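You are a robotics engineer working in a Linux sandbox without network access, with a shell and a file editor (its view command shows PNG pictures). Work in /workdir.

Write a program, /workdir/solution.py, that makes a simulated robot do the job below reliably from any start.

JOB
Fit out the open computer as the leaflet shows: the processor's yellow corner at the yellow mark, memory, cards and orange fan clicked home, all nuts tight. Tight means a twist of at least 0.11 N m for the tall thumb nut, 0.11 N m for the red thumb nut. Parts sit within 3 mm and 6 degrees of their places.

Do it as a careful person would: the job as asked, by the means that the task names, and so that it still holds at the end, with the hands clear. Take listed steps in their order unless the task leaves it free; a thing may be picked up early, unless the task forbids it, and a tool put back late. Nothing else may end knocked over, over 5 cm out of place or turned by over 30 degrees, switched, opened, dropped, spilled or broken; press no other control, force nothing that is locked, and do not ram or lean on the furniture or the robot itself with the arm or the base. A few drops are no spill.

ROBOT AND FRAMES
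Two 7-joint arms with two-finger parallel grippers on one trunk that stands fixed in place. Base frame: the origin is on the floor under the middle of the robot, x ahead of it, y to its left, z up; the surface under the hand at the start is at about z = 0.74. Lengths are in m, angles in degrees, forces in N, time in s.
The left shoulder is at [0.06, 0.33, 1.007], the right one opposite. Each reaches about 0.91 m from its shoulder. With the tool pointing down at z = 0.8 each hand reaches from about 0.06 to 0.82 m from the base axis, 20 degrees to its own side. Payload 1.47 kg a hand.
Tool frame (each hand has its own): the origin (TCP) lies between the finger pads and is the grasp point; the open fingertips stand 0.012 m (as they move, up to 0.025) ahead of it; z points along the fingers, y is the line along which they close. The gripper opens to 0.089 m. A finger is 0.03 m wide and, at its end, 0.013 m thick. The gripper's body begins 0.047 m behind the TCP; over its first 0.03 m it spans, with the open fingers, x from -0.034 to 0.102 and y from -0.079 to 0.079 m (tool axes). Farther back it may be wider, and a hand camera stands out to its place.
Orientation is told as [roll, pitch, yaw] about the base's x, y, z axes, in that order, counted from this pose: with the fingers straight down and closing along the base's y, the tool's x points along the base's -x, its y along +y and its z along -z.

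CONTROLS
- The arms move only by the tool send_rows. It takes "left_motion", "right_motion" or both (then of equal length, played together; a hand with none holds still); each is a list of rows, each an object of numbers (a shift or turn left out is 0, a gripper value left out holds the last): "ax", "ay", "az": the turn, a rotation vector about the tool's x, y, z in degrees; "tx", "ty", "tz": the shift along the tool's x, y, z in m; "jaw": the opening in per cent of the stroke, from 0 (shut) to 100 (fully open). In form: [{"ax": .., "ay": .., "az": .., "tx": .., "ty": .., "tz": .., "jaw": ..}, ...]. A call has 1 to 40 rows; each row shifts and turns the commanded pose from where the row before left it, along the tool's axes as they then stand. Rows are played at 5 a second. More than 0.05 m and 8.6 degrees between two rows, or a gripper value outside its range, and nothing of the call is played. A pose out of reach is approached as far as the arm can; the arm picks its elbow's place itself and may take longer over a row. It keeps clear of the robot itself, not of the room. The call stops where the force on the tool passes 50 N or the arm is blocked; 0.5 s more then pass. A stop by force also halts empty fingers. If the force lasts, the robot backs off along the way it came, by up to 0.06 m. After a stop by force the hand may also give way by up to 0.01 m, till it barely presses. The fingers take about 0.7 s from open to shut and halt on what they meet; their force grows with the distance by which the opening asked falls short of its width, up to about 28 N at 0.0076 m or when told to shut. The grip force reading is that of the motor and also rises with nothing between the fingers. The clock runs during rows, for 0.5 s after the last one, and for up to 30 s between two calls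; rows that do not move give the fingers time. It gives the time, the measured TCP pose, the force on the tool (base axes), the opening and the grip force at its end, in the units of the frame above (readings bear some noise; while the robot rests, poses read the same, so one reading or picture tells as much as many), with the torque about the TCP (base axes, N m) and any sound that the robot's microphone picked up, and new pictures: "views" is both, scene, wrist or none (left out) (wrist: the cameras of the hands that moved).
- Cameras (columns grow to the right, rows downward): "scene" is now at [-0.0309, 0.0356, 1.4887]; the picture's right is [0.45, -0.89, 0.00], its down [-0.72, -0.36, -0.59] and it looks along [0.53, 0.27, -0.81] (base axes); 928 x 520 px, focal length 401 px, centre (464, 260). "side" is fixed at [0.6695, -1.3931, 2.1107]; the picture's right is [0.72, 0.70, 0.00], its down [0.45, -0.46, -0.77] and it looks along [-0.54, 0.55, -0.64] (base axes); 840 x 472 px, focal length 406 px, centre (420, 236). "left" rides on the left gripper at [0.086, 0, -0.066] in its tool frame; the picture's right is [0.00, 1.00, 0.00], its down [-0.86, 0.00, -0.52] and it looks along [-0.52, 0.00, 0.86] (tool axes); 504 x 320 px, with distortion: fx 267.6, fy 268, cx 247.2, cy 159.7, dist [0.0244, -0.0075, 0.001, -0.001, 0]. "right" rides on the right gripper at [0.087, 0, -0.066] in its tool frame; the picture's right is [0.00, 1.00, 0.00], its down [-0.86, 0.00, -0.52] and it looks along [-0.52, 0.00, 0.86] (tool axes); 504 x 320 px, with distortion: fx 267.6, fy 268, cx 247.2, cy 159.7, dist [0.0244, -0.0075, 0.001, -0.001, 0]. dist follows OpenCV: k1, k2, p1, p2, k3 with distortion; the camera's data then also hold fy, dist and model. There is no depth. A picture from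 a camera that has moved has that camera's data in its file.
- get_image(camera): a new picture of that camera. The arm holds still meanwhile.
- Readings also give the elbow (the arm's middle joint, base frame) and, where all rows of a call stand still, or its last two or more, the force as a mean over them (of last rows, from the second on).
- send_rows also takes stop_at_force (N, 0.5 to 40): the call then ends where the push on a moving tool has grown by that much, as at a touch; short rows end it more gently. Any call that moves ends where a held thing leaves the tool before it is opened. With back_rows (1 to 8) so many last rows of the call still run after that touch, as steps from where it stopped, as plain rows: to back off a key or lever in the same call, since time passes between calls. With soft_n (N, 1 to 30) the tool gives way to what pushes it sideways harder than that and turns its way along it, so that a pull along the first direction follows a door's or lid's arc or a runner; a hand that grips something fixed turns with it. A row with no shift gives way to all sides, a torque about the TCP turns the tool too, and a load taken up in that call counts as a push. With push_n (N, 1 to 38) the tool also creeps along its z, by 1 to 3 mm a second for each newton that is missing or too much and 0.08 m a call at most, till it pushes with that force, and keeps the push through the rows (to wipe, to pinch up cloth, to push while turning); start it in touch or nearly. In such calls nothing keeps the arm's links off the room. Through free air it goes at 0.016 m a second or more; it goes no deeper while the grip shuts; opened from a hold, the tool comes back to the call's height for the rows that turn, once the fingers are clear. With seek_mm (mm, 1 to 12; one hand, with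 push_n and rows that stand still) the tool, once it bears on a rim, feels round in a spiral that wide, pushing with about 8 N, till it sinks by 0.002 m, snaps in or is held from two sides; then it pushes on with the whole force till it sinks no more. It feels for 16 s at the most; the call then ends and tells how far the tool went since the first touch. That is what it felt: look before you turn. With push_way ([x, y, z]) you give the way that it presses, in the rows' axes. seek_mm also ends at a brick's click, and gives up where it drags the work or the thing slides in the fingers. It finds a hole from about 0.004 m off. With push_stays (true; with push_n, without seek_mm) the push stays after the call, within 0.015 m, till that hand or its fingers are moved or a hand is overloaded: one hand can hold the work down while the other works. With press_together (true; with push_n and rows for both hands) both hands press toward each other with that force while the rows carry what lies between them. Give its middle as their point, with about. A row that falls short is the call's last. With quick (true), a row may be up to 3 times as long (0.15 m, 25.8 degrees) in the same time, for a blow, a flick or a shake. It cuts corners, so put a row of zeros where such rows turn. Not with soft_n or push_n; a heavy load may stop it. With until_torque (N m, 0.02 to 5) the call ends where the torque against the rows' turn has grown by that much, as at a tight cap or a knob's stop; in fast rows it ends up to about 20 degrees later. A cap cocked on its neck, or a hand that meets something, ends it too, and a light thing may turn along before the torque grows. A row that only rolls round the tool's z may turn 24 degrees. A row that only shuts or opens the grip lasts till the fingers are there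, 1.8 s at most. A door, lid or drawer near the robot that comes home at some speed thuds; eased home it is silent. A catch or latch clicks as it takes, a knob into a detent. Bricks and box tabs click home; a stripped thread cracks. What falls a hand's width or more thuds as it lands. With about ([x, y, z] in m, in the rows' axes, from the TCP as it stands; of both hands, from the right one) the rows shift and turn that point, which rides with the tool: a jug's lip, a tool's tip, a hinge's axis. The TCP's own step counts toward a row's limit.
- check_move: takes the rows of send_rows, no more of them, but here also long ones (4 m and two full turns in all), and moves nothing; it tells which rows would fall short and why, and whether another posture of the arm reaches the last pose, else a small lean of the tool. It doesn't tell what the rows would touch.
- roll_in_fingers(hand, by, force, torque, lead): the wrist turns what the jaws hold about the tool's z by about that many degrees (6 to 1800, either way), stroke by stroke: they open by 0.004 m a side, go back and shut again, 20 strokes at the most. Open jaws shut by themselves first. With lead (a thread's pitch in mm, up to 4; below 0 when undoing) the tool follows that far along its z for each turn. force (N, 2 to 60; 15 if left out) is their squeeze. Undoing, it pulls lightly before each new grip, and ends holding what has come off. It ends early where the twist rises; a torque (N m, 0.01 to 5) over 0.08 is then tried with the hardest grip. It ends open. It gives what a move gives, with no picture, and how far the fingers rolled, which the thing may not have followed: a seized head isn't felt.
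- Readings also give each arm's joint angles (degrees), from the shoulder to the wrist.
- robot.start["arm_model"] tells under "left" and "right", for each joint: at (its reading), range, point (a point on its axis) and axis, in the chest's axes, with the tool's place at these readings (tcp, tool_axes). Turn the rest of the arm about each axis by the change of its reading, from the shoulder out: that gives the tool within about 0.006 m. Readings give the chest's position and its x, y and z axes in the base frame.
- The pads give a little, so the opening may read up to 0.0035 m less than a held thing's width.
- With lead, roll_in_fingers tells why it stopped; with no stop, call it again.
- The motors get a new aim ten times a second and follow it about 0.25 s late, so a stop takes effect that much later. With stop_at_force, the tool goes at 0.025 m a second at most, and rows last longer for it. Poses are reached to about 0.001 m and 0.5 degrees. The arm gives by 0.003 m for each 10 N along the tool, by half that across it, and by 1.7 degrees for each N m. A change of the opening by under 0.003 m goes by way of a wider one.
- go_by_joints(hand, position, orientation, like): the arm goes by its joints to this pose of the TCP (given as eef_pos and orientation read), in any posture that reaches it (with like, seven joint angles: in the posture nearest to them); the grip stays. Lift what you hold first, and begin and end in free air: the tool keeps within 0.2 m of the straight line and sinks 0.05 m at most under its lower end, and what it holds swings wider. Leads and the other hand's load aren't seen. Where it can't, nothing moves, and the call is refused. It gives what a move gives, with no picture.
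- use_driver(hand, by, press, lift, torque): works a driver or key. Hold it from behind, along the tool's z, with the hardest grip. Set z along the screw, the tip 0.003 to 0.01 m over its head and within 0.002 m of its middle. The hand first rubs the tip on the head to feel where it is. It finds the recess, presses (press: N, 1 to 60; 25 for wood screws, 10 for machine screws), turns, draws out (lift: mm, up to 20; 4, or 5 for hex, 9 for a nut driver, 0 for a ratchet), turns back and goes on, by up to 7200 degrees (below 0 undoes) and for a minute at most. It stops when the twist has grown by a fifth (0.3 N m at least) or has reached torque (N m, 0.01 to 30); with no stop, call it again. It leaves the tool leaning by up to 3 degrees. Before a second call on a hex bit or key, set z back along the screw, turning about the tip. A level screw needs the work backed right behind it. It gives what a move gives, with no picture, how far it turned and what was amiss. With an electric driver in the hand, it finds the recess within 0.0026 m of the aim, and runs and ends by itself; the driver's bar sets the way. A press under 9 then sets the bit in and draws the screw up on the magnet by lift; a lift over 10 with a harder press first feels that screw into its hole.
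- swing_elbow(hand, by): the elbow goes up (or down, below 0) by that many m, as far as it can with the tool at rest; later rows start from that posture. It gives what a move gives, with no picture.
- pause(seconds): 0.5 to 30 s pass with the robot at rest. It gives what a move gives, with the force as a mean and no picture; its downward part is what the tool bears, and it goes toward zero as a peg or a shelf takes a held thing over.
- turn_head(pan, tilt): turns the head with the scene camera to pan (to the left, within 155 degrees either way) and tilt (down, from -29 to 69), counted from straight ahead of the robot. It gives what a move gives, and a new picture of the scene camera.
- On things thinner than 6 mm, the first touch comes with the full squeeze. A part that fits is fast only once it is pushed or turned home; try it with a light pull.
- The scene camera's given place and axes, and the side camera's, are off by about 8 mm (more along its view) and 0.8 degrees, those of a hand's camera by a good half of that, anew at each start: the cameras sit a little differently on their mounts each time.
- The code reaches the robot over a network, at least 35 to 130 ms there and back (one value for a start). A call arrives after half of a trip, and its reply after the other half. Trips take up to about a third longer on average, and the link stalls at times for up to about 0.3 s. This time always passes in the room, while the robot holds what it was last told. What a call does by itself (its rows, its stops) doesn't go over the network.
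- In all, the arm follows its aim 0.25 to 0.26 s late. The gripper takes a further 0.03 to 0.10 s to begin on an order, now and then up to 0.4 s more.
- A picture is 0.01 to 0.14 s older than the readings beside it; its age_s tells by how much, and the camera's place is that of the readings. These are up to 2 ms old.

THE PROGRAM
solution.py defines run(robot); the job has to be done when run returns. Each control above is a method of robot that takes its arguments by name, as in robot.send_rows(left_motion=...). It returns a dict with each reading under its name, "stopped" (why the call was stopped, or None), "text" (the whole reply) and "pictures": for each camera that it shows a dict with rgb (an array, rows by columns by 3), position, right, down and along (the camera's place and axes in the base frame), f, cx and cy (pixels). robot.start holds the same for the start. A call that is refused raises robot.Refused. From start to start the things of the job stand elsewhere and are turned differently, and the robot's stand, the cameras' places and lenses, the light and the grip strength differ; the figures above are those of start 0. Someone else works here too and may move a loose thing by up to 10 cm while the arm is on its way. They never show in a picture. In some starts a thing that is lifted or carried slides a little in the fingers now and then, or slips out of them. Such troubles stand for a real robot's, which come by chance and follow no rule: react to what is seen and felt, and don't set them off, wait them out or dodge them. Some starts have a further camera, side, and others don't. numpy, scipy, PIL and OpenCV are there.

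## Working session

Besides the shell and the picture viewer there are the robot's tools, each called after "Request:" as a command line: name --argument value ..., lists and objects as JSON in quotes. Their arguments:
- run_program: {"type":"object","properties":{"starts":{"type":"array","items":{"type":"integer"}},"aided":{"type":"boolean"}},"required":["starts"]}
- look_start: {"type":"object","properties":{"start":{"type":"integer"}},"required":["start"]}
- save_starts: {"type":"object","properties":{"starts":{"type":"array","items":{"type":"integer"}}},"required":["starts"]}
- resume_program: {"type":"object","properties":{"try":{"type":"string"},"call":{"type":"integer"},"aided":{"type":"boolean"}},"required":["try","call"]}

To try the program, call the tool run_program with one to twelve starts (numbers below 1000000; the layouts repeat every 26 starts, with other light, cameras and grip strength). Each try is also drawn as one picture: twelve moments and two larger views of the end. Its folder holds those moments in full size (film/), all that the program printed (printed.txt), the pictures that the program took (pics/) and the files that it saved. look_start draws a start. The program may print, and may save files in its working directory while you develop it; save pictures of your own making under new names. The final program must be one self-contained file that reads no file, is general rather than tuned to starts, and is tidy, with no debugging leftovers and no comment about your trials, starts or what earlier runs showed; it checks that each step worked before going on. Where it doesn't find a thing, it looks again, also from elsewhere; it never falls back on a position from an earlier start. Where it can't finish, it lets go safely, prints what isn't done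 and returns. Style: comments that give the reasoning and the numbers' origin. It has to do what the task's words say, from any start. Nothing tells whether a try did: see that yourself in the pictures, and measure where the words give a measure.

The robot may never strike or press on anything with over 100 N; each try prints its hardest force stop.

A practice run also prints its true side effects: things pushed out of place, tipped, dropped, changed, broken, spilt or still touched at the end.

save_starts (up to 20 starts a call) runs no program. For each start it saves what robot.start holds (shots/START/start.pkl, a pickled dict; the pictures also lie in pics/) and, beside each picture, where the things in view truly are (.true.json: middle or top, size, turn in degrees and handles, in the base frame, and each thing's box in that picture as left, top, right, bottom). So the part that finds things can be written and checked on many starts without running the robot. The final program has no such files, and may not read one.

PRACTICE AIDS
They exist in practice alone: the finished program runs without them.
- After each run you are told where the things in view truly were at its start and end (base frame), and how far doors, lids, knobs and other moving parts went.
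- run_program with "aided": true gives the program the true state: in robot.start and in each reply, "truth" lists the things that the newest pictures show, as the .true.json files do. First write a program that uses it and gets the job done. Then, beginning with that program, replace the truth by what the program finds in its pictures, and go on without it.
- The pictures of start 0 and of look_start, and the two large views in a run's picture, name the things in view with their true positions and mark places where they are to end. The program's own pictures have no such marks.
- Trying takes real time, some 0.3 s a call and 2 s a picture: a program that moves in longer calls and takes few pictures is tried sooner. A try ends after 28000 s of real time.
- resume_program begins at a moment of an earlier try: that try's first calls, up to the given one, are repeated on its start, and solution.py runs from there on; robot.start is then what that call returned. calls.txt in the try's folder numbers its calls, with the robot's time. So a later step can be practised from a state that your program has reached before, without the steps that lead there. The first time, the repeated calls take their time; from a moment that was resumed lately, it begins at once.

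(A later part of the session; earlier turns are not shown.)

```bash
cd /workdir && cat src/20* src/35* 
```

```text
# -------------------------------------------------------------------- models
# All sizes were measured in the hand cameras' pictures.  A part's frame has its origin in
# the middle of the part and, when the part is home, the axes of the case.

# A paint looks different where it faces up and where it faces sideways, so it has two shades.
SHADES, SIDE = 30, 1
(ANY, CLOTH, GREEN, BLUE, RED, YELLOW, ORANGE, WOOD, BLACK, DARK, METAL, WHITE, TEAL, GOLD,
 PRINT) = range(0, SHADES, 2)


def box(paint, x, y, z, kind=BOX):
    """Each extent is (from, to), or one number for that much to either side of 0."""
    ends = np.array([sorted(e) if np.ndim(e) else (-e, e) for e in (x, y, z)], float)
    return Solids(pose(ends.mean(1))[None], np.diff(ends).T / 2, np.array([kind]), np.array([paint]))


def rod(paint, radius, x, y, z):
    """The one coordinate that is given as (from, to) names the axis."""
    axis = [np.ndim(e) for e in (x, y, z)].index(1)
    solid = box(paint, radius, radius, np.ptp((x, y, z)[axis]) / 2, ROD)
    return solid.at(pose([np.mean(e) for e in (x, y, z)], (90 * Y, 90 * X, 0 * Z)[axis]))


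def tray(paint, x, y, z, wall):
    """Four walls, given by their outer faces."""
    return Solids.join([box(paint, (x[0], x[0] + wall), y, z), box(paint, (x[1] - wall, x[1]), y, z),
                        box(paint, x, (y[0], y[0] + wall), z), box(paint, x, (y[1] - wall, y[1]), z)])


def edges_of(half, kind):
    """Points and directions along the edges of one solid, about 4 mm apart."""
    if kind == ROD:
        turn = np.linspace(0, 2 * np.pi, int(8 + half[0]), endpoint=False)
        c, s = np.cos(turn), np.sin(turn)
        return [np.column_stack([c * half[0], s * half[0], 0 * c + z, -s, c, 0 * c])
                for z in (-half[2], half[2])]
    ring = [(-1, -1), (1, -1), (1, 1), (-1, 1)] if kind == BOX else [(-1, -1), (1, -1), (-1, 1)]
    lines = [((*a, z), (*b, z)) for a, b in zip(ring, ring[1:] + ring[:1]) for z in (-1, 1)]
    out = []
    for a, b in half * np.array(lines + [((*a, -1), (*a, 1)) for a in ring]):
        count = int(min(norm(b - a) / 4 + 0.3, 20))
        share = (np.arange(count)[:, None] + 1) / (count + 1)
        out.append(np.hstack([a + share * (b - a), np.tile(unit(b - a), (count, 1))]))
    return out


def skin_of(solids, count):
    """Points spread evenly over the outside: places, normals, paints and the area of each."""
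    faces = 4 * solids.half.prod(1, keepdims=True) / solids.half
    pick = np.searchsorted(np.cumsum(faces) / faces.sum(), RANDOM.random(20 * count))
    which, axis = np.divmod(pick, 3)
    normal = np.eye(3)[axis] * RANDOM.choice((-1, 1), (len(pick), 1))
    p = np.where(normal != 0, normal, RANDOM.uniform(-1, 1, normal.shape))
    curved = (solids.kind[which] == ROD) & (axis < 2)
    p[curved, :2] = normal[curved, :2] = unit(p[curved, :2])
    R = solids.T[which, :3, :3]
    normal = np.einsum('nij,nj->ni', R, normal)
    p = np.einsum('nij,nj->ni', R, p * solids.half[which]) + solids.T[which, :3, 3]
    keep = np.flatnonzero(solids.contain(p - 0.02 * normal) & ~solids.contain(p + 0.02 * normal))
    area = 2 * faces.sum() * len(keep) / len(p)
    # Farthest-point thinning spreads them much more evenly than chance would.
    spots, chosen = np.hstack([p, 5 * normal])[keep], [0]
    gap = norm(spots - spots[0])
    while len(chosen) < min(count, len(keep)):
        chosen.append(gap.argmax())
        gap = np.minimum(gap, norm(spots - spots[chosen[-1]]))
    keep = keep[chosen]
    return p[keep], normal[keep], solids.paint[which[keep]], area / len(keep)


def resting_sides(solids, edge_points):
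    """The directions that may point up on a table: faces of the hull with the centre of mass over them."""
    hull = ConvexHull(np.vstack([edge_points, *solids[solids.kind != ROD].corners()])).equations
    centre = np.average(solids.T[:, :3, 3], 0, solids.half.prod(1))
    feet = centre - (hull[:, :3] @ centre + hull[:, 3])[:, None] * hull[:, :3]
    return -hull[(feet @ hull[:, :3].T + hull[:, 3]).max(1) < 1e-3, :3]


class Model:
    """The solids of a thing, with sample points on their edges and on their outside."""

    def __init__(self, name, solids, points=160, loose=True, yaw=180):
        self.name, self.solids, self.loose, self.yaw = name, Solids.join(solids), loose, yaw
        edges = [np.vstack(edges_of(h, k)) for h, k in zip(self.solids.half, self.solids.kind)]
        self.edge_point = np.vstack([apply(T, e[:, :3]) for T, e in zip(self.solids.T, edges)])
        self.edge_way = np.vstack([e[:, 3:] @ T[:3, :3].T for T, e in zip(self.solids.T, edges)])
        self.skin, self.normal, self.paint, self.area = skin_of(self.solids, points)
        self.shades = np.union1d(self.paint, self.paint + SIDE)
        self.corners = self.solids.corners().reshape(-1, 3)
        self.radius = norm(self.corners).max()
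        self.ups = resting_sides(self.solids, self.edge_point) if loose else Z[None]
        # Turned about its first solid, which is its most striking one, it looks much the same.
        pivot = pose(self.solids.T[0, :3, 3])
        turns = [0 * Z, 180 * Z, 180 * X, 180 * Y, 90 * Z, -90 * Z, 90 * X, -90 * X]
        self.lookalikes = pivot @ pose(turn=turns[:8 if loose else 1 + yaw // 180]) @ inverse(pivot)


def fitting(paint, x, y, top):
    """A glossy block on the board; its sides mirror the board's green."""
    return Solids.join([box(GREEN, x, y, (12, top - 2)), box(paint, x, y, (top - 2, top))])


SOCKET = (-81, 7.6)
CASE = Model('case', [
    box(METAL, (-165.5, 153), 135, (0, 7)),
    box(GREEN, (-162.5, 36.2), (-126, 76.2), (7, 11.7)),
    *(box(METAL, (-165.5, 153), (133.3 * s, 135.2 * s), (7, 25.2)) for s in (-1, 1)),
    box(METAL, (-165.5, -163.8), 135.2, (7, 93.6)),
    box(BLACK, (153, 165), 134.5, (0, 93.6)),
    Solids.join([
        box(BLACK, 22.4, 22.4, (12, 14)), box(GOLD, 16.35, 16.35, (14, 14.2)),
        *(box(BLACK, (11, 22.2), (20, 22.2), (12, 19)).at(spin(Z, a)) for a in (0, 90, 180, 270)),
        *(box(BLACK, (20, 22.2), (11, 22.2), (12, 19)).at(spin(Z, a)) for a in (0, 90, 180, 270)),
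        *(rod(paint, 2.3, x, 0, z) for x in (-50, 50) for paint, z in ((GREEN, (12, 31)), (METAL, (31, 33))))
    ]).at(pose((*SOCKET, 0))),
    box(YELLOW, (-115.5, -97.3), (-26.8, -8.7), (11.7, 12.2), WEDGE),
    *(rod(paint, 2.6, -111 + 12 * k, 55.8, z) for k in range(6) for paint, z in ((GREEN, (12, 20)), (METAL, (20, 21)))),
    *(fitting(BLUE, (x - 4.55, x + 4.55), (-62.6, 77.7), 18.5) for x in (-1.7, 22.3)),
    fitting(WHITE, (-126.7, -35.2), (-73.2, -64.2), 18.4),
    fitting(WHITE, (-126.7, -97.3), (-117.3, -108.3), 18.4),
    fitting(DARK, (-20.2, 14), (-115.5, -86.4), 17.8),
    fitting(METAL, (-163.8, -152.2), (-41.3, 60.5), 29.5),
    *(tray(BLACK, (40.7, 148), (y - 8.4, y + 8.4), (7, 32), 2.6) for y in (45.7, 69.7, 93.7)),
    *(box(BLACK, (43, 146), (y - 6, y + 6), (7, 7.1)) for y in (45.7, 69.7, 93.7)),
    *(tray(BLACK, (105.3, 137.4), (y - 33.7, y + 33.7), (7, 27.2), 2.8) for y in (-16.4, -92.9)),
    *(rod(METAL, radius, 66.3, y, z) for y in (21.5, 117.9) for radius, z in ((4.4, (7, 77)), (2.5, (77, 93)))),
    tray(METAL, (-160, -1.7), (77.8, 126), (7, 24), 3)], points=700, loose=False)

PROCESSOR = Model('processor', [
    box(GREEN, 19, 19, (-2.25, -0.75)), box(WHITE, 16.5, 16.5, (-0.75, 2.25)),
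    box(YELLOW, (-16.3, -3.8), (-16.3, -3.8), (2, 2.3), WEDGE)])
SINK = Model('heat sink', [
    box(METAL, 27, 27, (-11, 17.6)), box(METAL, 60, 9, (-12.5, -10.5)), box(ORANGE, 18, 18, (-17.5, -12.5)),
    *(rod(BLACK, 2.6, x, 0, (-12.55, -10.45)) for x in (-50, 50))])
TALL_NUT = Model('tall thumb nut', [
    rod(GOLD, 8.7, 0, 0, (12, 23)), rod(GOLD, 5.1, 0, 0, (-23.5, 12)), rod(BLACK, 2.5, 0, 0, (-23.55, -22))])
RED_NUT = Model('red thumb nut', [
    rod(RED, 10.5, 0, 0, (-0.6, 9.5)), rod(RED, 6.6, 0, 0, (-10, -0.6)), rod(BLACK, 2.5, 0, 0, (-10.05, -9))])
TOP_FAN = Model('orange fan', [box(BLACK, 29.7, 29.7, (-9.5, 9.2)), rod(ORANGE, 27, 0, 0, (0, 9.4))])
MEMORY = Model('memory stick', [
    box(BLUE, 3.1, 66.2, (-9, 16.5)), box(GREEN, 0.8, 66.2, (-16.5, -9)),
    box(WHITE, 3.15, 20.5, (-3, 9.8))])
GRAPHICS = Model('graphics card', [
    box(RED, (-72, 73), (4.8, 6.4), (-24.6, 27.7)), box(GOLD, (-33.9, 49.1), (4.8, 6.4), (-32, -24.6)),
    box(METAL, (-73, -72), (-8.7, 8), (-24.6, 32)), box(RED, (-42, 52), (-8.3, 4.8), (-20, 24.6)),
    rod(BLACK, 18.5, 4.7, (-8.4, 0), 2)])
NETWORK = Model('network card', [
    box(GREEN, (-35.5, 36.5), (4.8, 6.4), (-24.6, 28)), box(GOLD, (2, 23.2), (4.8, 6.4), (-32, -24.6)),
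    box(METAL, (-36.5, -35.5), (-8.7, 8), (-24.6, 32)), box(DARK, (-1.9, 24), (-1.6, 4.8), (-2.4, 23.3)),
    box(METAL, (-35.5, -17.7), (-7.8, 4.8), (-12.3, 1.2))])
CASE_FAN = Model('case fan', [box(BLACK, 12.2, 29.5, 29.6), rod(METAL, 11.5, (-12.4, 12.4), 0, 0)])
DISK = Model('disk drive', [
    box(METAL, 50, 4.7, 35), box(WHITE, 36, 4.75, (-20, 13)), box(TEAL, 36, 4.75, (13, 25))])
BAR = Model('clamp bar', [box(YELLOW, 9, 60, 5), *(rod(BLACK, 2.8, 0, y, (-5.05, 5.05)) for y in (-48.2, 48.2))])
SUPPLY = Model('power supply', [box(DARK, 74.8, 20, 41), box(WHITE, 35.5, 20.05, (-12.7, 27))])

RACK = Model('rack', [
    box(WOOD, 143.5, 80.5, (0, 10.5)),
    *(box(WOOD, (x - 4.5, x + 4.5), 70, (10, 18.5)) for x in (-126.5, -84.5)),
    *(box(WOOD, (x - 8, x + 8), (46 * s, 63 * s), (10, 30)) for x in (-126.5, -84.5) for s in (-1, 1)),
    box(WOOD, (-46, -37), (-15.5, 18.5), (10, 18.5)), box(WOOD, (-57, -38), (45.5, 56.5), (10, 19)),
    box(WOOD, (-4, 5), 48, (10, 18.5)), box(WOOD, (-14, -6), 41, (10, 23)),
    *(box(WOOD, (x - 8.5, x + 8.5), 54, (10, 25.7)) for x in (42.3, 84.3, 126.3))], points=300, loose=False)
PEG_BOARD = Model('peg board', [box(WOOD, 110, 24.8, (0, 9.7)), box(WOOD, (75, 95.5), 10, (9.7, 18))], loose=False)
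LEAFLET = Model('leaflet', [
    box(WHITE, (0, 4), 209, (4, 340)).at(spin(Y, 30)), box(PRINT, (-0.1, 1), 200, (13, 330)).at(spin(Y, 30)),
    box(WHITE, (0, 180), 209, (0, 4))], points=400, loose=False, yaw=15)
# Where parts normally stand in the rack; a search begins there as well as everywhere else.
RACK_SLOTS = {MEMORY: pose([(-126.8, 0, 28), (-84.8, 0, 28)]), NETWORK: pose([(-48.8, 13, 44)], -90 * Z),
              GRAPHICS: pose([(-6.2, 7.5, 44)], -90 * Z), DISK: pose([(x, 0, 47) for x in (42.5, 84.5, 126.5)], 90 * Z)}


def fingertip(width):
    """How far the fingertips stand ahead of the TCP; they swing on 55 mm links."""
    return np.sqrt(55 ** 2 - (width / 2 - 9.035) ** 2) - 30.039


def fingers(width):
    y, tip = width / 2, fingertip(width)
    one = Solids.join([box(ANY, 16, (y, y + 6), (tip - 41, tip)), box(ANY, 9, (y, y + 12.5), (tip - 41, tip - 5)),
                       box(ANY, 15, (y, y + 17), (tip - 52, tip - 38)),
                       box(ANY, 15, (y, y + 30), (tip - 70, tip - 52))])
    return Solids.join([one, one.at(spin(Z, 180))])


PALM = Solids.join([box(ANY, (-27, 36), 51, (-155, -47)), box(ANY, 8, 85, (-90, -44)),
                    box(ANY, (-57, -27), 17, (-120, -84)), rod(ANY, 42, 0, 0, (-270, -155))])
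CAMERA = Solids.join([box(ANY, (73, 111), 21, (-100, -67)), box(ANY, (36, 90), 17, (-128, -95))])
def outline(view, thing, solids, owner):
    """The thing's edges that show in the view between two shades: points, normals and the shades."""
    model, T = thing.model, inverse(view.camera) @ thing.place(view.tools)
    points, ways = [apply(T, model.edge_point)], [model.edge_way @ T[:3, :3].T]
    rods = model.solids[model.solids.kind == ROD].at(T)
    axis, middle, radius = rods.T[:, :3, 2], rods.T[:, :3, 3], rods.half[:, :1]
    side = np.cross(axis, middle)
    sine = np.minimum(radius / (norm(side)[:, None] + 1e-9), 1)
    for sign, share in itertools.product((-1, 1), (-0.8, -0.4, 0, 0.4, 0.8)):  # where sight grazes a rod
        out = sign * np.sqrt(1 - sine ** 2) * unit(side) + sine * np.cross(axis, unit(side))
        points.append(middle + radius * out + share * rods.half[:, 2:] * axis)
        ways.append(axis)
    points, ways = np.vstack(points), np.vstack(ways)
    pixels = view.project(points)
    along = view.project(points + 0.1 * ways) - pixels
    keep = np.flatnonzero((points[:, 2] > 20) & view.inside(pixels, 6)
                          & (norm(along) * points[:, 2] > 0.025 * view.focal[0]))
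    keep = keep[cast(view.rays(pixels[keep]), solids)[0] > points[keep, 2] - 0.7]
    points, pixels, normals = points[keep], pixels[keep], unit(along[keep])[:, ::-1] * (1, -1)
    probes = pixels + np.array([-0.3, -1.8, 0.3, 1.8])[:, None, None] * normals
    _, hit, shades = (a.reshape(4, -1) for a in view.render(probes.reshape(-1, 2), solids))
    keep = ((shades[0] == shades[1]) & (shades[2] == shades[3]) & (shades[0] != shades[2])
            & ((np.append(owner, -1)[hit] != owner[-1]) & (shades // 2 != PRINT // 2)).all(0))
    return apply(inverse(T), points[keep]), normals[keep], shades[::2, keep]


def find_edges(view, pixels, normals, shades, reach):
    """How far along each normal, up to `reach` pixels, the picture has that edge, and how clearly."""
    steps = np.arange(-reach - 3, reach + 4)
    line = pixels[:, None] + steps[:, None] * normals[:, None]
    aside = normals[:, None, ::-1] * (1, -1)
    colour = sum(cv2.remap(view.rgb, (line + k * aside).astype(np.float32), None, cv2.INTER_LINEAR,
                           borderMode=cv2.BORDER_REPLICATE) * (view.gain / 3) for k in (-1, 0, 1))
    slope = norm(colour[:, 2:] - colour[:, :-2])[:, 1:-1]
    codes = colour_codes(colour)
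    lean = np.clip(LIKE[codes, shades[0][:, None]].astype(float) - LIKE[codes, shades[1][:, None]], -3, 3)
    change = (lean[:, :-6] + lean[:, 1:-5] - lean[:, 5:-1] - lean[:, 6:]) / 2
    before, peak, after = slope[:, :-2], slope[:, 1:-1], slope[:, 2:]
    clear = ((peak >= before) & (peak > after)) * peak ** 2 / (peak ** 2 + 15 ** 2) / (1 + np.exp(1.5 - change))
    pick = np.arange(len(pixels)), (clear / (1 + (steps[3:-3] / reach) ** 2)).argmax(1)
    fraction = (after - before)[pick] / (2 * (2 * peak - before - after)[pick] + 1e-6)
    return steps[3:-3][pick[1]] + np.clip(fraction, -0.5, 0.5), clear[pick]


LOOSE = np.array([10, 10, 10, 10, 10, 10.0])
PLUMB = np.array([10, 10, 10, 0.002, 0.002, 10])
LEVEL = np.array([10, 10, 0.01, 0.002, 0.002, 10])
READING = 0.4  # scatter of a view's position: the mean of two readings that scatter by 0.55


def fit(things, views, others, spreads=None, reaches=(6, 4, 3, 2), shaky=False, calibrate=False):
    """Move the things until their edges lie on those in the views (Gauss-Newton).

    `spreads` tell how far each thing may be from where it now is (mm and degrees).  With
    `shaky` each view may shift by the noise of its reading, and with `calibrate` the
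    camera's mount is fitted too.  Returns the share of edge points that were met, and their number.
    """
    count, first = len(things), [t.T for t in things]
    known = things + [t for t in others if t not in things and t.T is not None]
    spread = np.concatenate([*(spreads or [LOOSE] * count), [5, 5, 5, 1, 1, 1] if calibrate else [1e-4] * 6,
                             [READING if shaky else 1e-4] * 3 * len(views)])
    moved = np.concatenate([np.zeros(6 * count + 6), *(view.shift * shaky for view in views)])
    for reach in reaches:
        seen = []
        for v, view in enumerate(views):
            solids, owner = view.scene(known)
            seen += [(k, v, *outline(view, t, solids, owner)) for k, t in enumerate(things)]
        for _ in range(2):
            met, H, g = np.zeros(2), np.diag(spread ** -2.0), -moved / spread ** 2
            for k, v, points, normals, shades in seen:
                if not len(points):
                    continue
                view, thing = views[v], things[k]
                T = thing.place(view.tools)
                p = apply(inverse(view.camera) @ T, points)
                miss, clear = find_edges(view, view.project(p), normals, shades, reach)
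                weight = clear / (1 + (3 * miss / reach) ** 2) ** 2
                # Met is within the 0.7 pixels that an edge is found to and the 0.25 mm that a model is good to.
                met += np.sum((np.abs(miss) < 0.7 + 0.25 * view.focal[0] / p[:, 2]) & (clear > 0.2)), len(points)
                pull = normals * view.focal / p[:, 2:]  # pixels along the normal for each mm
                pull = np.column_stack([pull, -np.sum(pull * p[:, :2], 1) / p[:, 2]])
                world = pull @ view.camera[:3, :3].T
                own = world @ (T @ inverse(thing.T))[:3, :3]
                tool = -pull @ view.mount[:3, :3].T
                J = np.hstack([own, np.radians(np.cross(points @ thing.T[:3, :3].T, own)),
                               tool, np.radians(np.cross(p @ view.mount[:3, :3].T, tool)),
                               -world * (thing.hand != view.hand)])
                at = np.r_[6 * k:6 * k + 6, 6 * count:6 * count + 6, 6 * count + 6 + 3 * v + np.arange(3)]
                H[np.ix_(at, at)] += J.T @ (J * weight[:, None])
                g[at] += J.T @ (weight * miss)
            for k, thing in enumerate(things):  # what is nearly on the table rests on it, if only by a corner
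                if thing.hand is None and thing.model.loose and (height := lowest(thing.model, thing.T) - TABLE) < 1.5:
                    J = (lowest(thing.model, nudged(thing.T, np.eye(6) / 2)) - lowest(thing.model, nudged(thing.T, -np.eye(6) / 2)))
                    H[6 * k:6 * k + 6, 6 * k:6 * k + 6] += 20 * np.outer(J, J)
                    g[6 * k:6 * k + 6] -= 20 * height * J
            moved += (step := np.linalg.solve(H, g))
            for k, thing in enumerate(things):
                thing.T = nudged(first[k], moved[6 * k:6 * k + 6])
            if calibrate:
                views[0].mount[:] = nudged(views[0].mount, step[6 * count:6 * count + 6])
            for view, shift in zip(views, step[6 * count + 6:].reshape(-1, 3)):
                view.tools[view.hand][:3, 3] += shift
                view.shift += shift
    return met[0] / (met[1] + 5), met[1]


def best_fit(thing, views, others, options, reaches=(6, 4, 3, 2), shaky=False):
    """Fit the thing from each option of pose, spread and favour; returns the share of edges met.

    The freer a fit, the more edges it meets by chance, so their number is weighed by the favour.
    """
    results = []
    for thing.T, spread, favour in options:
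        share, count = fit([thing], views, others, [spread], reaches, shaky)
        results.append((favour * share * (count + 5), share, thing.T))
    _, share, thing.T = max(results, key=lambda result: result[0])
    return share
```

```bash
cd /workdir && cat src/40* src/62*
```

```text
class Canvas:
    """A view at half size, painted over with the known things, to tell what is not yet explained."""

    def __init__(self, view, things):
        self.view = view
        self.pixels, colours = view.grid(2)
        self.shape = tuple((view.size[::-1] + 1) // 2)
        self.codes = colour_codes(colours * view.gain)
        solids, owner = view.scene([t for t in things if t.T is not None])
        self.depth, hit, shade = view.render(self.pixels, solids)
        # Nothing counts where a gripper is, or the leaflet with its pictures of the parts.
        self.depth[(np.append(owner, -1)[hit] == owner[-1]) | (shade // 2 == PRINT // 2)] = 0
        self.now = np.maximum(LIKE[self.codes, np.where(hit < 0, PRINT, shade)], 0).astype(np.float32)

    def paint(self, thing, keep=False):
        """Over the pixels that the thing covers: what they gain, their likelihood and their number."""
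        T = inverse(self.view.camera) @ thing.place(self.view.tools)
        if thing.model.loose and not self.view.may_show(T[:3, 3], thing.model.radius):
            return 0, 0, 0
        solids = thing.model.solids.at(T)
        corners = self.view.project(solids.corners().reshape(-1, 3))
        low, high = np.clip([corners.min(0) / 2, corners.max(0) / 2 + 1], 0, self.shape[::-1]).astype(int)
        at = np.add.outer(np.arange(low[1], high[1]) * self.shape[1], np.arange(low[0], high[0])).ravel()
        depth, hit, shade = self.view.render(self.pixels[at], solids)
        shows = (hit >= 0) & (depth < self.depth[at] + 0.5)
        at, like = at[shows], LIKE[self.codes[at[shows]], shade[shows]].astype(np.float32)
        gain = np.sum(np.maximum(like - self.now[at], -3))
        if keep:
            self.depth[at], self.now[at] = depth[shows], np.maximum(like, 0)
        return gain, like.sum(), len(at)

    def gains(self, shades, blur):
        """For each of the shades, a blurred picture of what it would gain at each pixel."""
        gains = np.maximum(LIKE[self.codes[:, None], shades].T - self.now, -0.8 / blur) * (self.depth > 0)
        return np.array([cv2.GaussianBlur(g.reshape(self.shape), (0, 0), blur).ravel() for g in gains])

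    def index(self, points):
        """The pixel of each point (camera's frame), and whether the point shows there."""
        scale = 0.5 / np.maximum(points[..., 2], 1)
        column, row = ((points[..., i] * scale * float(self.view.focal[i]) + float(self.view.centre[i] + 1) / 2).astype(np.int32)
                       for i in (0, 1))
        shows = (column > 0) & (column < self.shape[1]) & (row > 0) & (row < self.shape[0]) & (points[..., 2] > 20)
        at = (row * self.shape[1] + column) * shows
        return at, shows & (points[..., 2] < self.depth[at] + 6)


def votes(canvases, shades, points):
    """For each point, the mean gain of the best of the shades over the views that show it."""
    total, count = np.zeros((2, len(points)))
    for canvas in canvases:
        at, shows = canvas.index(apply(inverse(canvas.view.camera), points))
        total += canvas.gains(shades, 1).max(0)[at] * shows
        count += shows
    return total / (count + 0.7)


def floor_grid(x, y, step=8):
    return np.stack(np.meshgrid(np.arange(*x, step), np.arange(*y, step), [TABLE], indexing='ij'), -1)[:, :, 0]


def find_table(views):
    """The table as the rectangle that holds the most of its colour."""
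    grid = floor_grid((150, 1100), (-350, 1000))
    blank = Thing(Model('blank', [box(ANY, (150, 1100), (-350, 1000), (0, TABLE))], 1), np.eye(4))
    vote = votes([Canvas(v, [blank]) for v in views], [CLOTH], grid.reshape(-1, 3)).reshape(grid.shape[:2])
    worth = np.where(vote > 0.7, 1, -0.1)
    spans = [slice(None)] * 2
    for axis in (1, 0, 1, 0):
        spans[axis] = slice(None)
        total = np.append(0, np.cumsum(worth[tuple(spans)].sum(1 - axis)))
        end = np.argmax(total - np.minimum.accumulate(total))
        spans[axis] = slice(total[:end + 1].argmin(), end)
    top = grid[tuple(spans)]
    x, y = np.array([top[0, 0, :2] - 4, top[-1, -1, :2] + 4]).T
    return Thing(Model('table', [box(CLOTH, x, y, (TABLE - 25, TABLE))], 1, loose=False), np.eye(4))


def lowest(model, T):
    """Height of the model's lowest point."""
    solids = model.solids
    up = (T[..., None, 2:3, :3] @ solids.T[:, :3, :3])[..., 0, :] * solids.half
    down = np.where(solids.kind == ROD, norm(up[..., :2]) + np.abs(up[..., 2]), np.abs(up).sum(-1))
    return (T[..., 2, :3] @ solids.T[:, :3, 3].T - down).min(-1) + T[..., 2, 3]


SIDES_UP = pose(turn=[0 * X, 180 * X, 90 * X, -90 * X, 90 * Y, -90 * Y])


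def guesses(model, canvases, x, y, count):
    """Random poses, most of them at rest, about the places that have the model's paints."""
    grid = floor_grid(x, y)
    heights = np.array([4, 18, 36, 56])
    points = grid.reshape(-1, 3) + heights[:, None, None] * Z
    vote = votes(canvases, model.shades, points.reshape(-1, 3)).reshape(-1, *grid.shape[:2]).max(0)
    vote = cv2.GaussianBlur(np.clip(vote, 0, 0.8), (0, 0), 0.3 + model.radius / 40)
    chance = (vote.ravel() + 1e-6) ** 4
    turn = np.tile(np.eye(4), (count, 1, 1))
    lift = np.zeros(count)
    if model.loose:
        turn[:count // 2] = SIDES_UP[RANDOM.integers(6, size=count // 2)]
        leans = RANDOM.normal(size=(count, 3)) * (25, 25, 0) * (RANDOM.random((count, 1)) < 0.4)
        turn = pose(turn=leans) @ turn
        lift = RANDOM.choice([0, 0, 0, 6, 12, 12, 20, 30], count)
    T = spin(Z, RANDOM.uniform(-model.yaw, model.yaw, count)) @ turn
    spots = grid.reshape(-1, 3)[RANDOM.choice(len(chance), count, p=chance / chance.sum())]
    return shifted(T, spots + RANDOM.uniform(-4, 4, (count, 3)) * (1, 1, 0) + np.outer(lift - lowest(model, T), Z))


def rough_worth(model, poses, canvases, maps, share):
    """What each pose would gain, by a share of the model's skin points, and how well it is seen."""
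    count = int(len(model.skin) * share)
    skin, normal = model.skin[:count].astype(np.float32), model.normal[:count].astype(np.float32)
    shade = np.searchsorted(model.shades, model.paint[:count]) + (poses[:, 2, :3] @ normal.T < 0.55)
    total, weight = np.zeros((2, len(poses)))
    for canvas, gains in zip(canvases, maps):
        T = (inverse(canvas.view.camera) @ poses).astype(np.float32)
        some = np.flatnonzero(canvas.view.may_show(T[:, :3, 3], model.radius))
        T = T[some]
        at, shows = canvas.index(apply(T, skin))
        eye = inverse(T)[:, :3, 3]
        facing = np.maximum(eye @ normal.T - np.sum(skin * normal, 1), 0) / norm(eye)[:, None]
        total[some] += np.sum(gains[shade[some], at] * shows * facing, 1) * 300 / norm(eye)
        weight[some] += 300 / norm(eye) * shows.mean(1)
    sunk = np.maximum(TABLE - 3 - lowest(model, poses), 0)
    return total * np.exp(-sunk / 10), np.sqrt(weight + 1)


def gap_of(thing, others):
    """How far the thing floats above all others or, below 0, is sunk in one; the rack has slots for that."""
    gaps = [(clearance(thing.model.solids, thing.T, t.model.solids.at(t.T))[0], t.model is RACK)
            for t in others if t is not thing and t.T is not None and t.hand is None]
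    return min(max(gap, 0) if slotted else gap for gap, slotted in gaps)


def worth(thing, canvases, others):
    """The exact gain of the thing, tempered by how well it is seen and by how it is borne."""
    gain, _, pixels = np.array([c.paint(thing) for c in canvases]).T
    far = np.array([norm(c.view.camera[:3, 3] - thing.T[:3, 3]) for c in canvases])
    seen = np.sum(300 / far * np.minimum(3 * pixels * far ** 2 / (np.max(pixels * far ** 2) + 1), 1))
    return max(np.sum(gain * far), 1) / np.sqrt(seen + 1) * np.interp(gap_of(thing, others), (-15, -5, 3, 8), (0.3, 1, 1, 0.7))


def likeness(thing, canvases):
    """How well the pixels that the thing would cover have its colours, and are better for it."""
    gain, like, pixels = np.sum([c.paint(thing) for c in canvases], 0)
    return gain / (pixels + 20)


def facing(thing, views, most):
    """The views that show the most of the thing from the nearest."""
    shown = []
    for view in views:
        points = apply(inverse(view.camera) @ thing.place(view.tools), thing.model.skin[:40])
        points = points[(points[:, 2] > 20) & view.inside(view.project(points))]
        free = cast(points / points[:, 2:], view.grippers.at(inverse(view.camera)))[0] > points[:, 2]
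        shown.append(np.sum(free / norm(points)))
    return [views[i] for i in np.argsort(shown)[::-1][:most] if shown[i] > 0]


def search(model, canvases, others, x, y, seeds=()):
    """The best place for one more thing of this model within the ranges x and y.

    Random guesses and the seeds climb uphill, ever fewer and in ever finer steps.
    Returns the thing, its likeness and its share of edges met.
    """
    T = np.vstack([guesses(model, canvases, x, y, 3000), np.reshape(seeds, (-1, 4, 4))])
    step = np.array([1, 1, 0.6, 1, 1, 1] if model.loose else [1, 1, 0, 0, 0, 1])
    step = step * np.repeat([2 + model.radius / 15, 3 + 200 / model.radius], 3)
    for keep, rounds, blur, share, size in ((120, 4, 1.7, 0.3, 1), (24, 7, 1.1, 0.6, 0.6), (10, 10, 0.6, 1, 0.3)):
        maps = [c.gains(model.shades, blur) for c in canvases]
        T = distinct(model, T[np.argsort(-np.divide(*rough_worth(model, T, canvases, maps, share)))], keep)
        if keep < 100:
            T = np.vstack([T, (T[:2, None] @ model.lookalikes[1:4]).reshape(-1, 4, 4)])
        for _ in range(rounds):
            steps = RANDOM.normal(size=(len(T), 8, 6)) * step * size * (RANDOM.random((len(T), 8, 6)) < 0.5)
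            steps[:, 0] = 0
            tries = nudged(T[:, None], steps)
            value = rough_worth(model, tries.reshape(-1, 4, 4), canvases, maps, share)[0]
            T = tries[np.arange(len(T)), value.reshape(len(T), -1).argmax(1)]
    return polish(model, T, canvases, others)


def polish(model, poses, canvases, others):
    """Fit the best few of the poses, then the lookalikes of the winner, by their edges."""
    views = [c.view for c in canvases]

    def best(poses, count):
        return sorted((Thing(model, T) for T in poses), key=lambda t: -worth(t, canvases, others))[:count]

    def fitted(few):
        met = [refit(thing, views, others) for thing in few]
        return max(zip(few, met), key=lambda pair: worth(pair[0], canvases, others) * (pair[1] + 0.1))

    thing, met = fitted(best(poses, 3))
    if met > 0.15:
        thing, met = fitted(best(thing.T @ model.lookalikes, 2) + [Thing(model, at_rest(thing, upright=True))])
    return thing, likeness(thing, canvases), met


def distinct(model, poses, count):
    """The first of the poses, leaving out those that all but repeat an earlier one."""
    poses = poses[:5 * count]
    marks = apply(poses, model.skin[:4]).reshape(-1, 12)
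    poses = poses[~np.tril(norm(marks[:, None] - marks) < 6, -1).any(1)]
    crowd = np.tril(norm(poses[:, None, :3, 3] - poses[:, :3, 3]) < model.radius, -1).sum(1)
    return poses[np.argsort(crowd > count // 4, kind='stable')[:count]]


def levelled(thing, ups=SIDES_UP[:, 2, :3]):
    """The pose nearest to the thing's own in which one of these directions of it points up."""
    up = thing.T[:3, :3] @ ups[np.argmax(ups @ thing.T[2, :3])]
    return nudged(thing.T, np.append(0 * Z, unit(np.cross(up, Z)) * angle(up, Z)))


def at_rest(thing, upright=False):
    T = levelled(thing, Z[None] if upright else thing.model.ups)
    return shifted(T, (TABLE - lowest(thing.model, T)) * Z)


def stray(thing, T):
    """How far the corners of the thing are from where the pose would have them."""
    return norm(apply(thing.T, thing.model.corners) - apply(T, thing.model.corners)).max()


def freedom(thing):
    """How a thing may move in a fit: one that nearly rests on the table, or is nearly level, is set so."""
    for T, most, spread in ((at_rest(thing), 2.5 if thing.model.loose else np.inf, LEVEL), (levelled(thing), 1.0, PLUMB)):
        if stray(thing, T) < most:
            thing.T = T
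            return spread
    return LOOSE


def refit(thing, views, others):
    """Fit one thing by its edges; the search leaves a large one some 15 pixels off."""
    views = facing(thing, views, 6 if thing.model.loose else 10)
    if not thing.model.loose:
        return fit([thing], views, others, [freedom(thing)], (16, 13, 10, 6, 4, 2))[0]
    fit([thing], views, others)
    return fit([thing], views, others, [freedom(thing)], (2,))[0]


def settle(thing, views, others):
    """Fit a thing to close views: at rest on the table, or level, unless these plainly fit worse."""
    rest, level = at_rest(thing), levelled(thing)
    borne = gap_of(thing, [t for t in others if t.model.name != 'table']) < 3  # else nothing could hold it up
    options = [(T, spread, favour) for T, spread, favour in (
        (rest, LEVEL, 1.1 if borne else 1.6), (level, PLUMB, 1.08), (thing.T, LOOSE, 1)) if stray(thing, T) < 9]
    return best_fit(thing, views, others, options, (4, 3, 2), shaky=True)
# --------------------------------------------------------------------- looking
# How far a thing may be from where it is thought to be, in mm and degrees.  Neighbouring edge
# points err alike, so a spread that is to hold its own against them is a quarter of the true one.
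STILL = np.array([4, 4, 0.2, 0.3, 0.3, 4])  # measured before, and not touched since
GRIPPED = np.array([0.2, 0.05, 0.2, 0.1, 0.5, 0.1])  # in the tool's axes, as the fingers shut on it
SLID = np.array([1.5, 0.1, 3, 0.3, 5, 0.3])  # the pads fix all but two slides and a swing
SLIDES = np.array([(x, 0, z, 0, swing, 0) for x, z, swing in (
    (0, 0, 0), (0, 6, 0), (0, 12, 0), (6, 0, 0), (-6, 0, 0), (0, 2, 10), (0, 2, -10))], float)
SEATED = np.array([0.5, 0.5, 0.05, 0.1, 0.1, 1])
ON_STUD = np.array([0.1, 0.1, 2, 0.1, 0.1, 0.1])
DRIFT = np.array([1.5, 1.5, 0.01, 0.002, 0.002, 0.5])  # the case stands loose and creeps as parts go in


def upright(thing):
    """Of the poses in which a part looks alike, the one with z most nearly up; a lying nut gets a level y."""
    if thing.model not in KINDS:
        return thing.T
    kind = KINDS[thing.model]
    T = max(thing.T @ kind.twins, key=lambda T: T[2, 2])
    return T @ spin(Z, np.degrees(np.arctan2(T[2, 1], T[2, 0]))) if kind.round and abs(T[2, 2]) < 0.99 else T


class Eyes:
    """Takes pictures with the hand cameras and keeps the bench's things up to date by them."""

    def __init__(self, bench):
        self.bench = bench

    def look(self, hand):
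        picture = hand.picture()
        tools = {h: h.tool for h in self.bench.hands}
        # The picture and the readings each tell the tool's pose with a noise of their own.
        tools[hand] = nudged(hand.tool, difference(camera_pose(picture) @ inverse(MOUNT), hand.tool) / 2)
        robot = Solids.join([part for h, T in tools.items() for part in (
            fingers(h.width).at(T), PALM.at(T), h.arm.solids(h.joints))] + [CAMERA.at(tools[self.bench.other(hand)])])
        robot.half = robot.half + 1
        view = View(picture, hand, tools, robot, hand.mount)
        view.gain = hand.gain
        return view

    def look_at(self, hand, spots, distance):
        """One view of each spot, from directions that differ and that nothing blocks."""
        turns, scales = np.tile(VIEW_TURNS, (3, 1, 1)), np.repeat([1, 1.25, 1.6], len(VIEW_TURNS))
        sight = (turns @ hand.mount)[:, :3, :3] @ unit(Z - 0.15 * Y)  # the fingers hide the picture's foot
        fixed, views = self.bench.obstacles(), []
        for spot in spots:
            tools = shifted(turns, spot - (distance * scales)[:, None] * sight - turns[:, :3, :3] @ hand.mount[:3, 3])
            joints, strain = hand.arm.postures(tools)
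            cost = (strain + np.abs(joints - hand.joints).max(2) / 150).min(1) + 3 * scales
            cost += RANDOM.random(len(cost)) / 2  # so that a second look round differs from the first
            cost[clearance(hand.body(), tools, Solids.join([CLUTTER, fixed])) < 15] = np.inf
            cost += 2 * (clearance(box(ANY, 1, 1, 1), pose(spot - 30 * sight), fixed, -200 * sight) < 0)
            for view in views:
                toward = view.camera[:3, 3] - spot
                apart = norm(unit(toward) + sight) + norm(view.camera[:3, 0] - (tools @ hand.mount)[:, :3, 0]) / 4
                cost += 3 * np.exp(-(apart / 0.6) ** 2) * (norm(toward) < 1.5 * distance)
            for k in np.argsort(cost)[:min(np.isfinite(cost).sum(), 4)]:
                try:
                    self.bench.travel(hand, tools[k])
                except Mishap:
                    continue
                views.append(self.look(hand))
                break
        return views

    def cover(self, hand):
        """Views of the table as far as the hand sees it, row by row; each shows about 560 x 360 mm."""
        bench = self.bench
        xs, ys = (np.linspace(a + 70, b - 80, n) for (a, b), n in ((bench.x, 3), (bench.y, 6)))
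        spots = np.array([(x, y, TABLE) for k, y in enumerate(ys) for x in xs[::(-1) ** k]])
        spots = spots[(norm(spots - hand.arm.shoulder) < 1000) & (spots[:, 1] < hand.arm.shoulder[1] + 500)]
        return self.look_at(hand, [spot for spot in spots if not bench.under_leaflet(spot)], 290)

    def identify(self, views, wanted, near=None, patient=True):
        """Search the views for those of the things that are lost, all over the table or `near` a spot.

        The clearest finds are taken first, and the pixels that they explain count no more.  Later
        rounds go through the table in bands, as a false trail in one could outweigh a faint true one.
        """
        bench = self.bench
        x, y = (bench.x + (-30, 30), bench.y + (-30, 30)) if near is None else near[:2, None] + (-170, 170)
        canvases = [Canvas(view, bench.known) for view in views]
        for least, floating, bands in ((0.55, 8, 1), (0.45, 8, 4), (0.33, 25, 3))[:2 + patient]:
            for thing in [t for t in wanted if t.T is None and t.seat is None]:
                model, seeds = thing.model, [] if thing.last is None else [*thing.last @ spin(Z, (0, 180))]
                if model in RACK_SLOTS and bench.rack.T is not None:
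                    seeds += [slot for T in bench.rack.T @ spin(Z, (0, 180)) for slot in T @ RACK_SLOTS[model]]
                finds = []
                for band in itertools.pairwise(np.linspace(*y, 1 + (bands if model.loose and near is None else 1))):
                    # The leaflet leans against the wall at the back.
                    found, like, met = search(model, canvases, bench.known, x + (300 * (model is LEAFLET), 0), band,
                                              [T for T in seeds if band[0] < T[1, 3] < band[1]])
                    plausible = (like > 0.3 * (met < 0.55) and -10 < gap_of(found, bench.known) < floating
                                 and not bench.under_leaflet(found.T[:3, 3]))
                    if plausible and met > least if model.loose else met > 0.2 or like > 0.8 and met > 0.1:
                        finds.append((met, found))
                if finds:
                    met, found = max(finds, key=lambda find: find[0])
                    thing.T = upright(found)
                    thing.sure = not model.loose or met > 0.6 and thing.T[2, 2] > 0.9995 and model.radius > 30
                    for canvas in canvases:
                        canvas.paint(thing, keep=True)

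    def survey(self):
        """Find the table, the case and everything else, and calibrate the cameras on them."""
        bench, hand = self.bench, self.bench.left
        views = []
        for goal in OVERVIEW:
            bench.travel(hand, goal)
            views.append(self.look(hand))
        hand.gain[:] = balance(views)
        bench.set_table(find_table(views))
        self.identify(views, [bench.leaflet])
        views += self.cover(hand)
        self.identify(views[:3] + views[3::4], [bench.case])
        if bench.case.T is None:
            raise Mishap('the case is nowhere to be seen')
        close = self.look_at(hand, apply(bench.case.T, np.array([(-90, 40, 0), (-90, -60, 0), (60, -60, 0), (60, 60, 0)])), 260)
        fit([bench.case], views[:3] + close, bench.known, [LEVEL], (16, 12, 8, 5), calibrate=True)
        fit([bench.case], views + close, bench.known, [LEVEL], (6, 4, 3, 2), shaky=True, calibrate=True)
        bench.set_table(find_table(views + close))
        bench.leaflet.lose()
        self.identify(views, bench.things, patient=False)
        self.settle_rack(views)
        things = bench.known[1:]
        fit(things, views + close, bench.known, [freedom(t) for t in things], (3, 2), shaky=True, calibrate=True)
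        # The right camera is calibrated on what the left one has measured.
        corner = min(apply(bench.case.T, CASE.corners * (0.7, 0.7, 0)), key=lambda p: norm(p - bench.right.arm.shoulder))
        more = self.cover(bench.right) + self.look_at(bench.right, corner + np.array([120 * X, 0 * X]), 280)
        bench.right.gain[:] = balance(more)
        things = [t for t in things if t is not bench.leaflet]
        fit(things, more, bench.known, [STILL / 20] * len(things), (12, 8, 5, 3, 2), shaky=True, calibrate=True)
        self.identify(views + more, bench.things)

    def settle_rack(self, views):
        """The rack shows best once the parts in it are explained; their slots tell which way it is turned."""
        bench, rack = self.bench, self.bench.rack
        if rack.T is not None:
            rack.lose()
        self.identify(views, [rack])
        if rack.T is not None:
            rack.T = max(rack.T @ spin(Z, (0, 180)), key=lambda T: sum(
                norm((T @ RACK_SLOTS[t.model] - t.T)[:, :3, 3]).min() < 20 for t in bench.known if t.model in RACK_SLOTS))
            refit(rack, views, bench.known)

    def review(self, views):
        """Mark as lost the things whose colours are plainly missing where they should show."""
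        bench = self.bench
        canvases = [Canvas(view, bench.known) for view in views]
        for thing in bench.known:
            if (thing.model.loose or thing.model in (RACK, PEG_BOARD)) and not thing.hand and thing.seat is None:
                _, like, pixels = np.sum([c.paint(thing) for c in canvases], 0)
                if like < -0.5 * pixels - 100:
                    thing.lose()

    def measure(self, thing, views):
        """Fit a thing anew to close views; if it does not show in them where it was, it is lost."""
        bench = self.bench
        thing.lose()
        found, like, met = polish(thing.model, thing.last[None], [Canvas(v, bench.known) for v in views], bench.known)
        if thing.model.loose:
            met = settle(found, views, bench.known)
        if met > 0.5 and like > 0 or met > 0.35 and like > 0.5:
            thing.T, thing.sure, thing.views = upright(found), True, views

    def look_round(self, spots, distance):
        """Views of the spots by the left hand, unless only the right is free or it is much nearer."""
        hand = min(self.bench.hands, key=lambda h: norm(spots[0] - h.arm.shoulder) + 80 * (h.name == 'right') + FAR * bool(h.load))
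        return self.look_at(hand, spots, distance)

    def inspect(self, thing):
        """Measure a thing closely from three sides; if it is not there, search round about, then everywhere."""
        bench, views = self.bench, []
        if thing.T is not None:
            views = self.look_round([thing.T[:3, 3]] * 3, 220 + thing.model.radius / 2 * (not thing.model.loose))
            self.measure(thing, views)
        if thing.T is None and thing.last is not None:
            spot = np.append(thing.last[:2, 3], TABLE + 20)
            views += self.look_round(spot + 40 * np.array([X, Y, -X, -Y]), 300)
            self.review(views)
            self.identify(views, bench.things, spot)
        if thing.T is None:
            views = [view for hand in bench.hands if not hand.load for view in self.cover(hand)]
            self.review(views)
            self.identify(views, bench.things)
        if thing.T is None:
            raise Mishap(f'the {thing.model.name} is nowhere to be seen')

    def locate(self, thing, views):
        """Measure anew a thing that should be where it was; the newest view must show it there."""
        bench, first = self.bench, thing.T
        if thing.hand:
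            return self.locate_held(thing, views)
        spread = DRIFT if thing is bench.case else STILL
        share, count = fit([thing], views[-1:], bench.known, [spread], (8, 5, 3, 2))
        if share * count < 0.25 * count - (20 if thing is bench.case else 2):  # a load may hide nearly all of the case
            thing.T, thing.sure = first, False
            raise Mishap(f'the {thing.model.name} is not where it was')
        thing.T = first
        if thing.views and thing.model.loose:
            settle(thing, thing.views + views, bench.known)
        else:
            fit([thing], views, bench.known, [spread], (8, 5, 3, 2), shaky=True)
        bench.carry_seated()

    def locate_held(self, thing, views):
        """A held thing sits as it was gripped, unless it plainly fits better where it may have slid to."""
        first, known, reaches = thing.T, self.bench.known, (12, 8, 5, 3, 2)
        share = fit([thing], views, known, [GRIPPED], reaches, shaky=True)[0]
        if share < 0.6 or stray(thing, first) > 2.5:
            options = [(first, GRIPPED, 1.2)] + [(T, SLID, 1) for T in nudged(first, SLIDES)]
            if best_fit(thing, views, known, options, reaches, shaky=True) < 0.25:
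                thing.T = first

    def locate_seated(self, thing, views, home):
        """A part that was let go in its place is there, unless it plainly fits better otherwise."""
        bench = self.bench
        fit([bench.case], views, bench.known, [DRIFT], (8, 5, 3, 2), shaky=True)
        bench.carry_seated()
        T = min(bench.case.T @ home @ KINDS[thing.model].turns, key=lambda T: stray(thing, T))
        return best_fit(thing, views, bench.known, [(T, SEATED, 1.15), (T, LOOSE / 4, 1), (thing.T, LOOSE / 4, 1)])

    def inspect_seated(self, thing, home):
        """Measure from three sides a part that should be in its place or nearly so."""
        views = self.look_round([thing.T[:3, 3]] * 3, 220)
        if self.locate_seated(thing, views, home) > 0.4:
            thing.sure = True
        else:
            self.measure(thing, views)

    def locate_nut(self, nut, views, home):
        """Measure how far down its stud a nut is."""
        bench = self.bench
        self.locate(bench.case, views)
        best_fit(nut, views, bench.known, [(bench.case.T @ shifted(home, up * Z), ON_STUD, 1) for up in (0, 3, 6)])
        nut.seat = inverse(bench.case.T) @ nut.T
```

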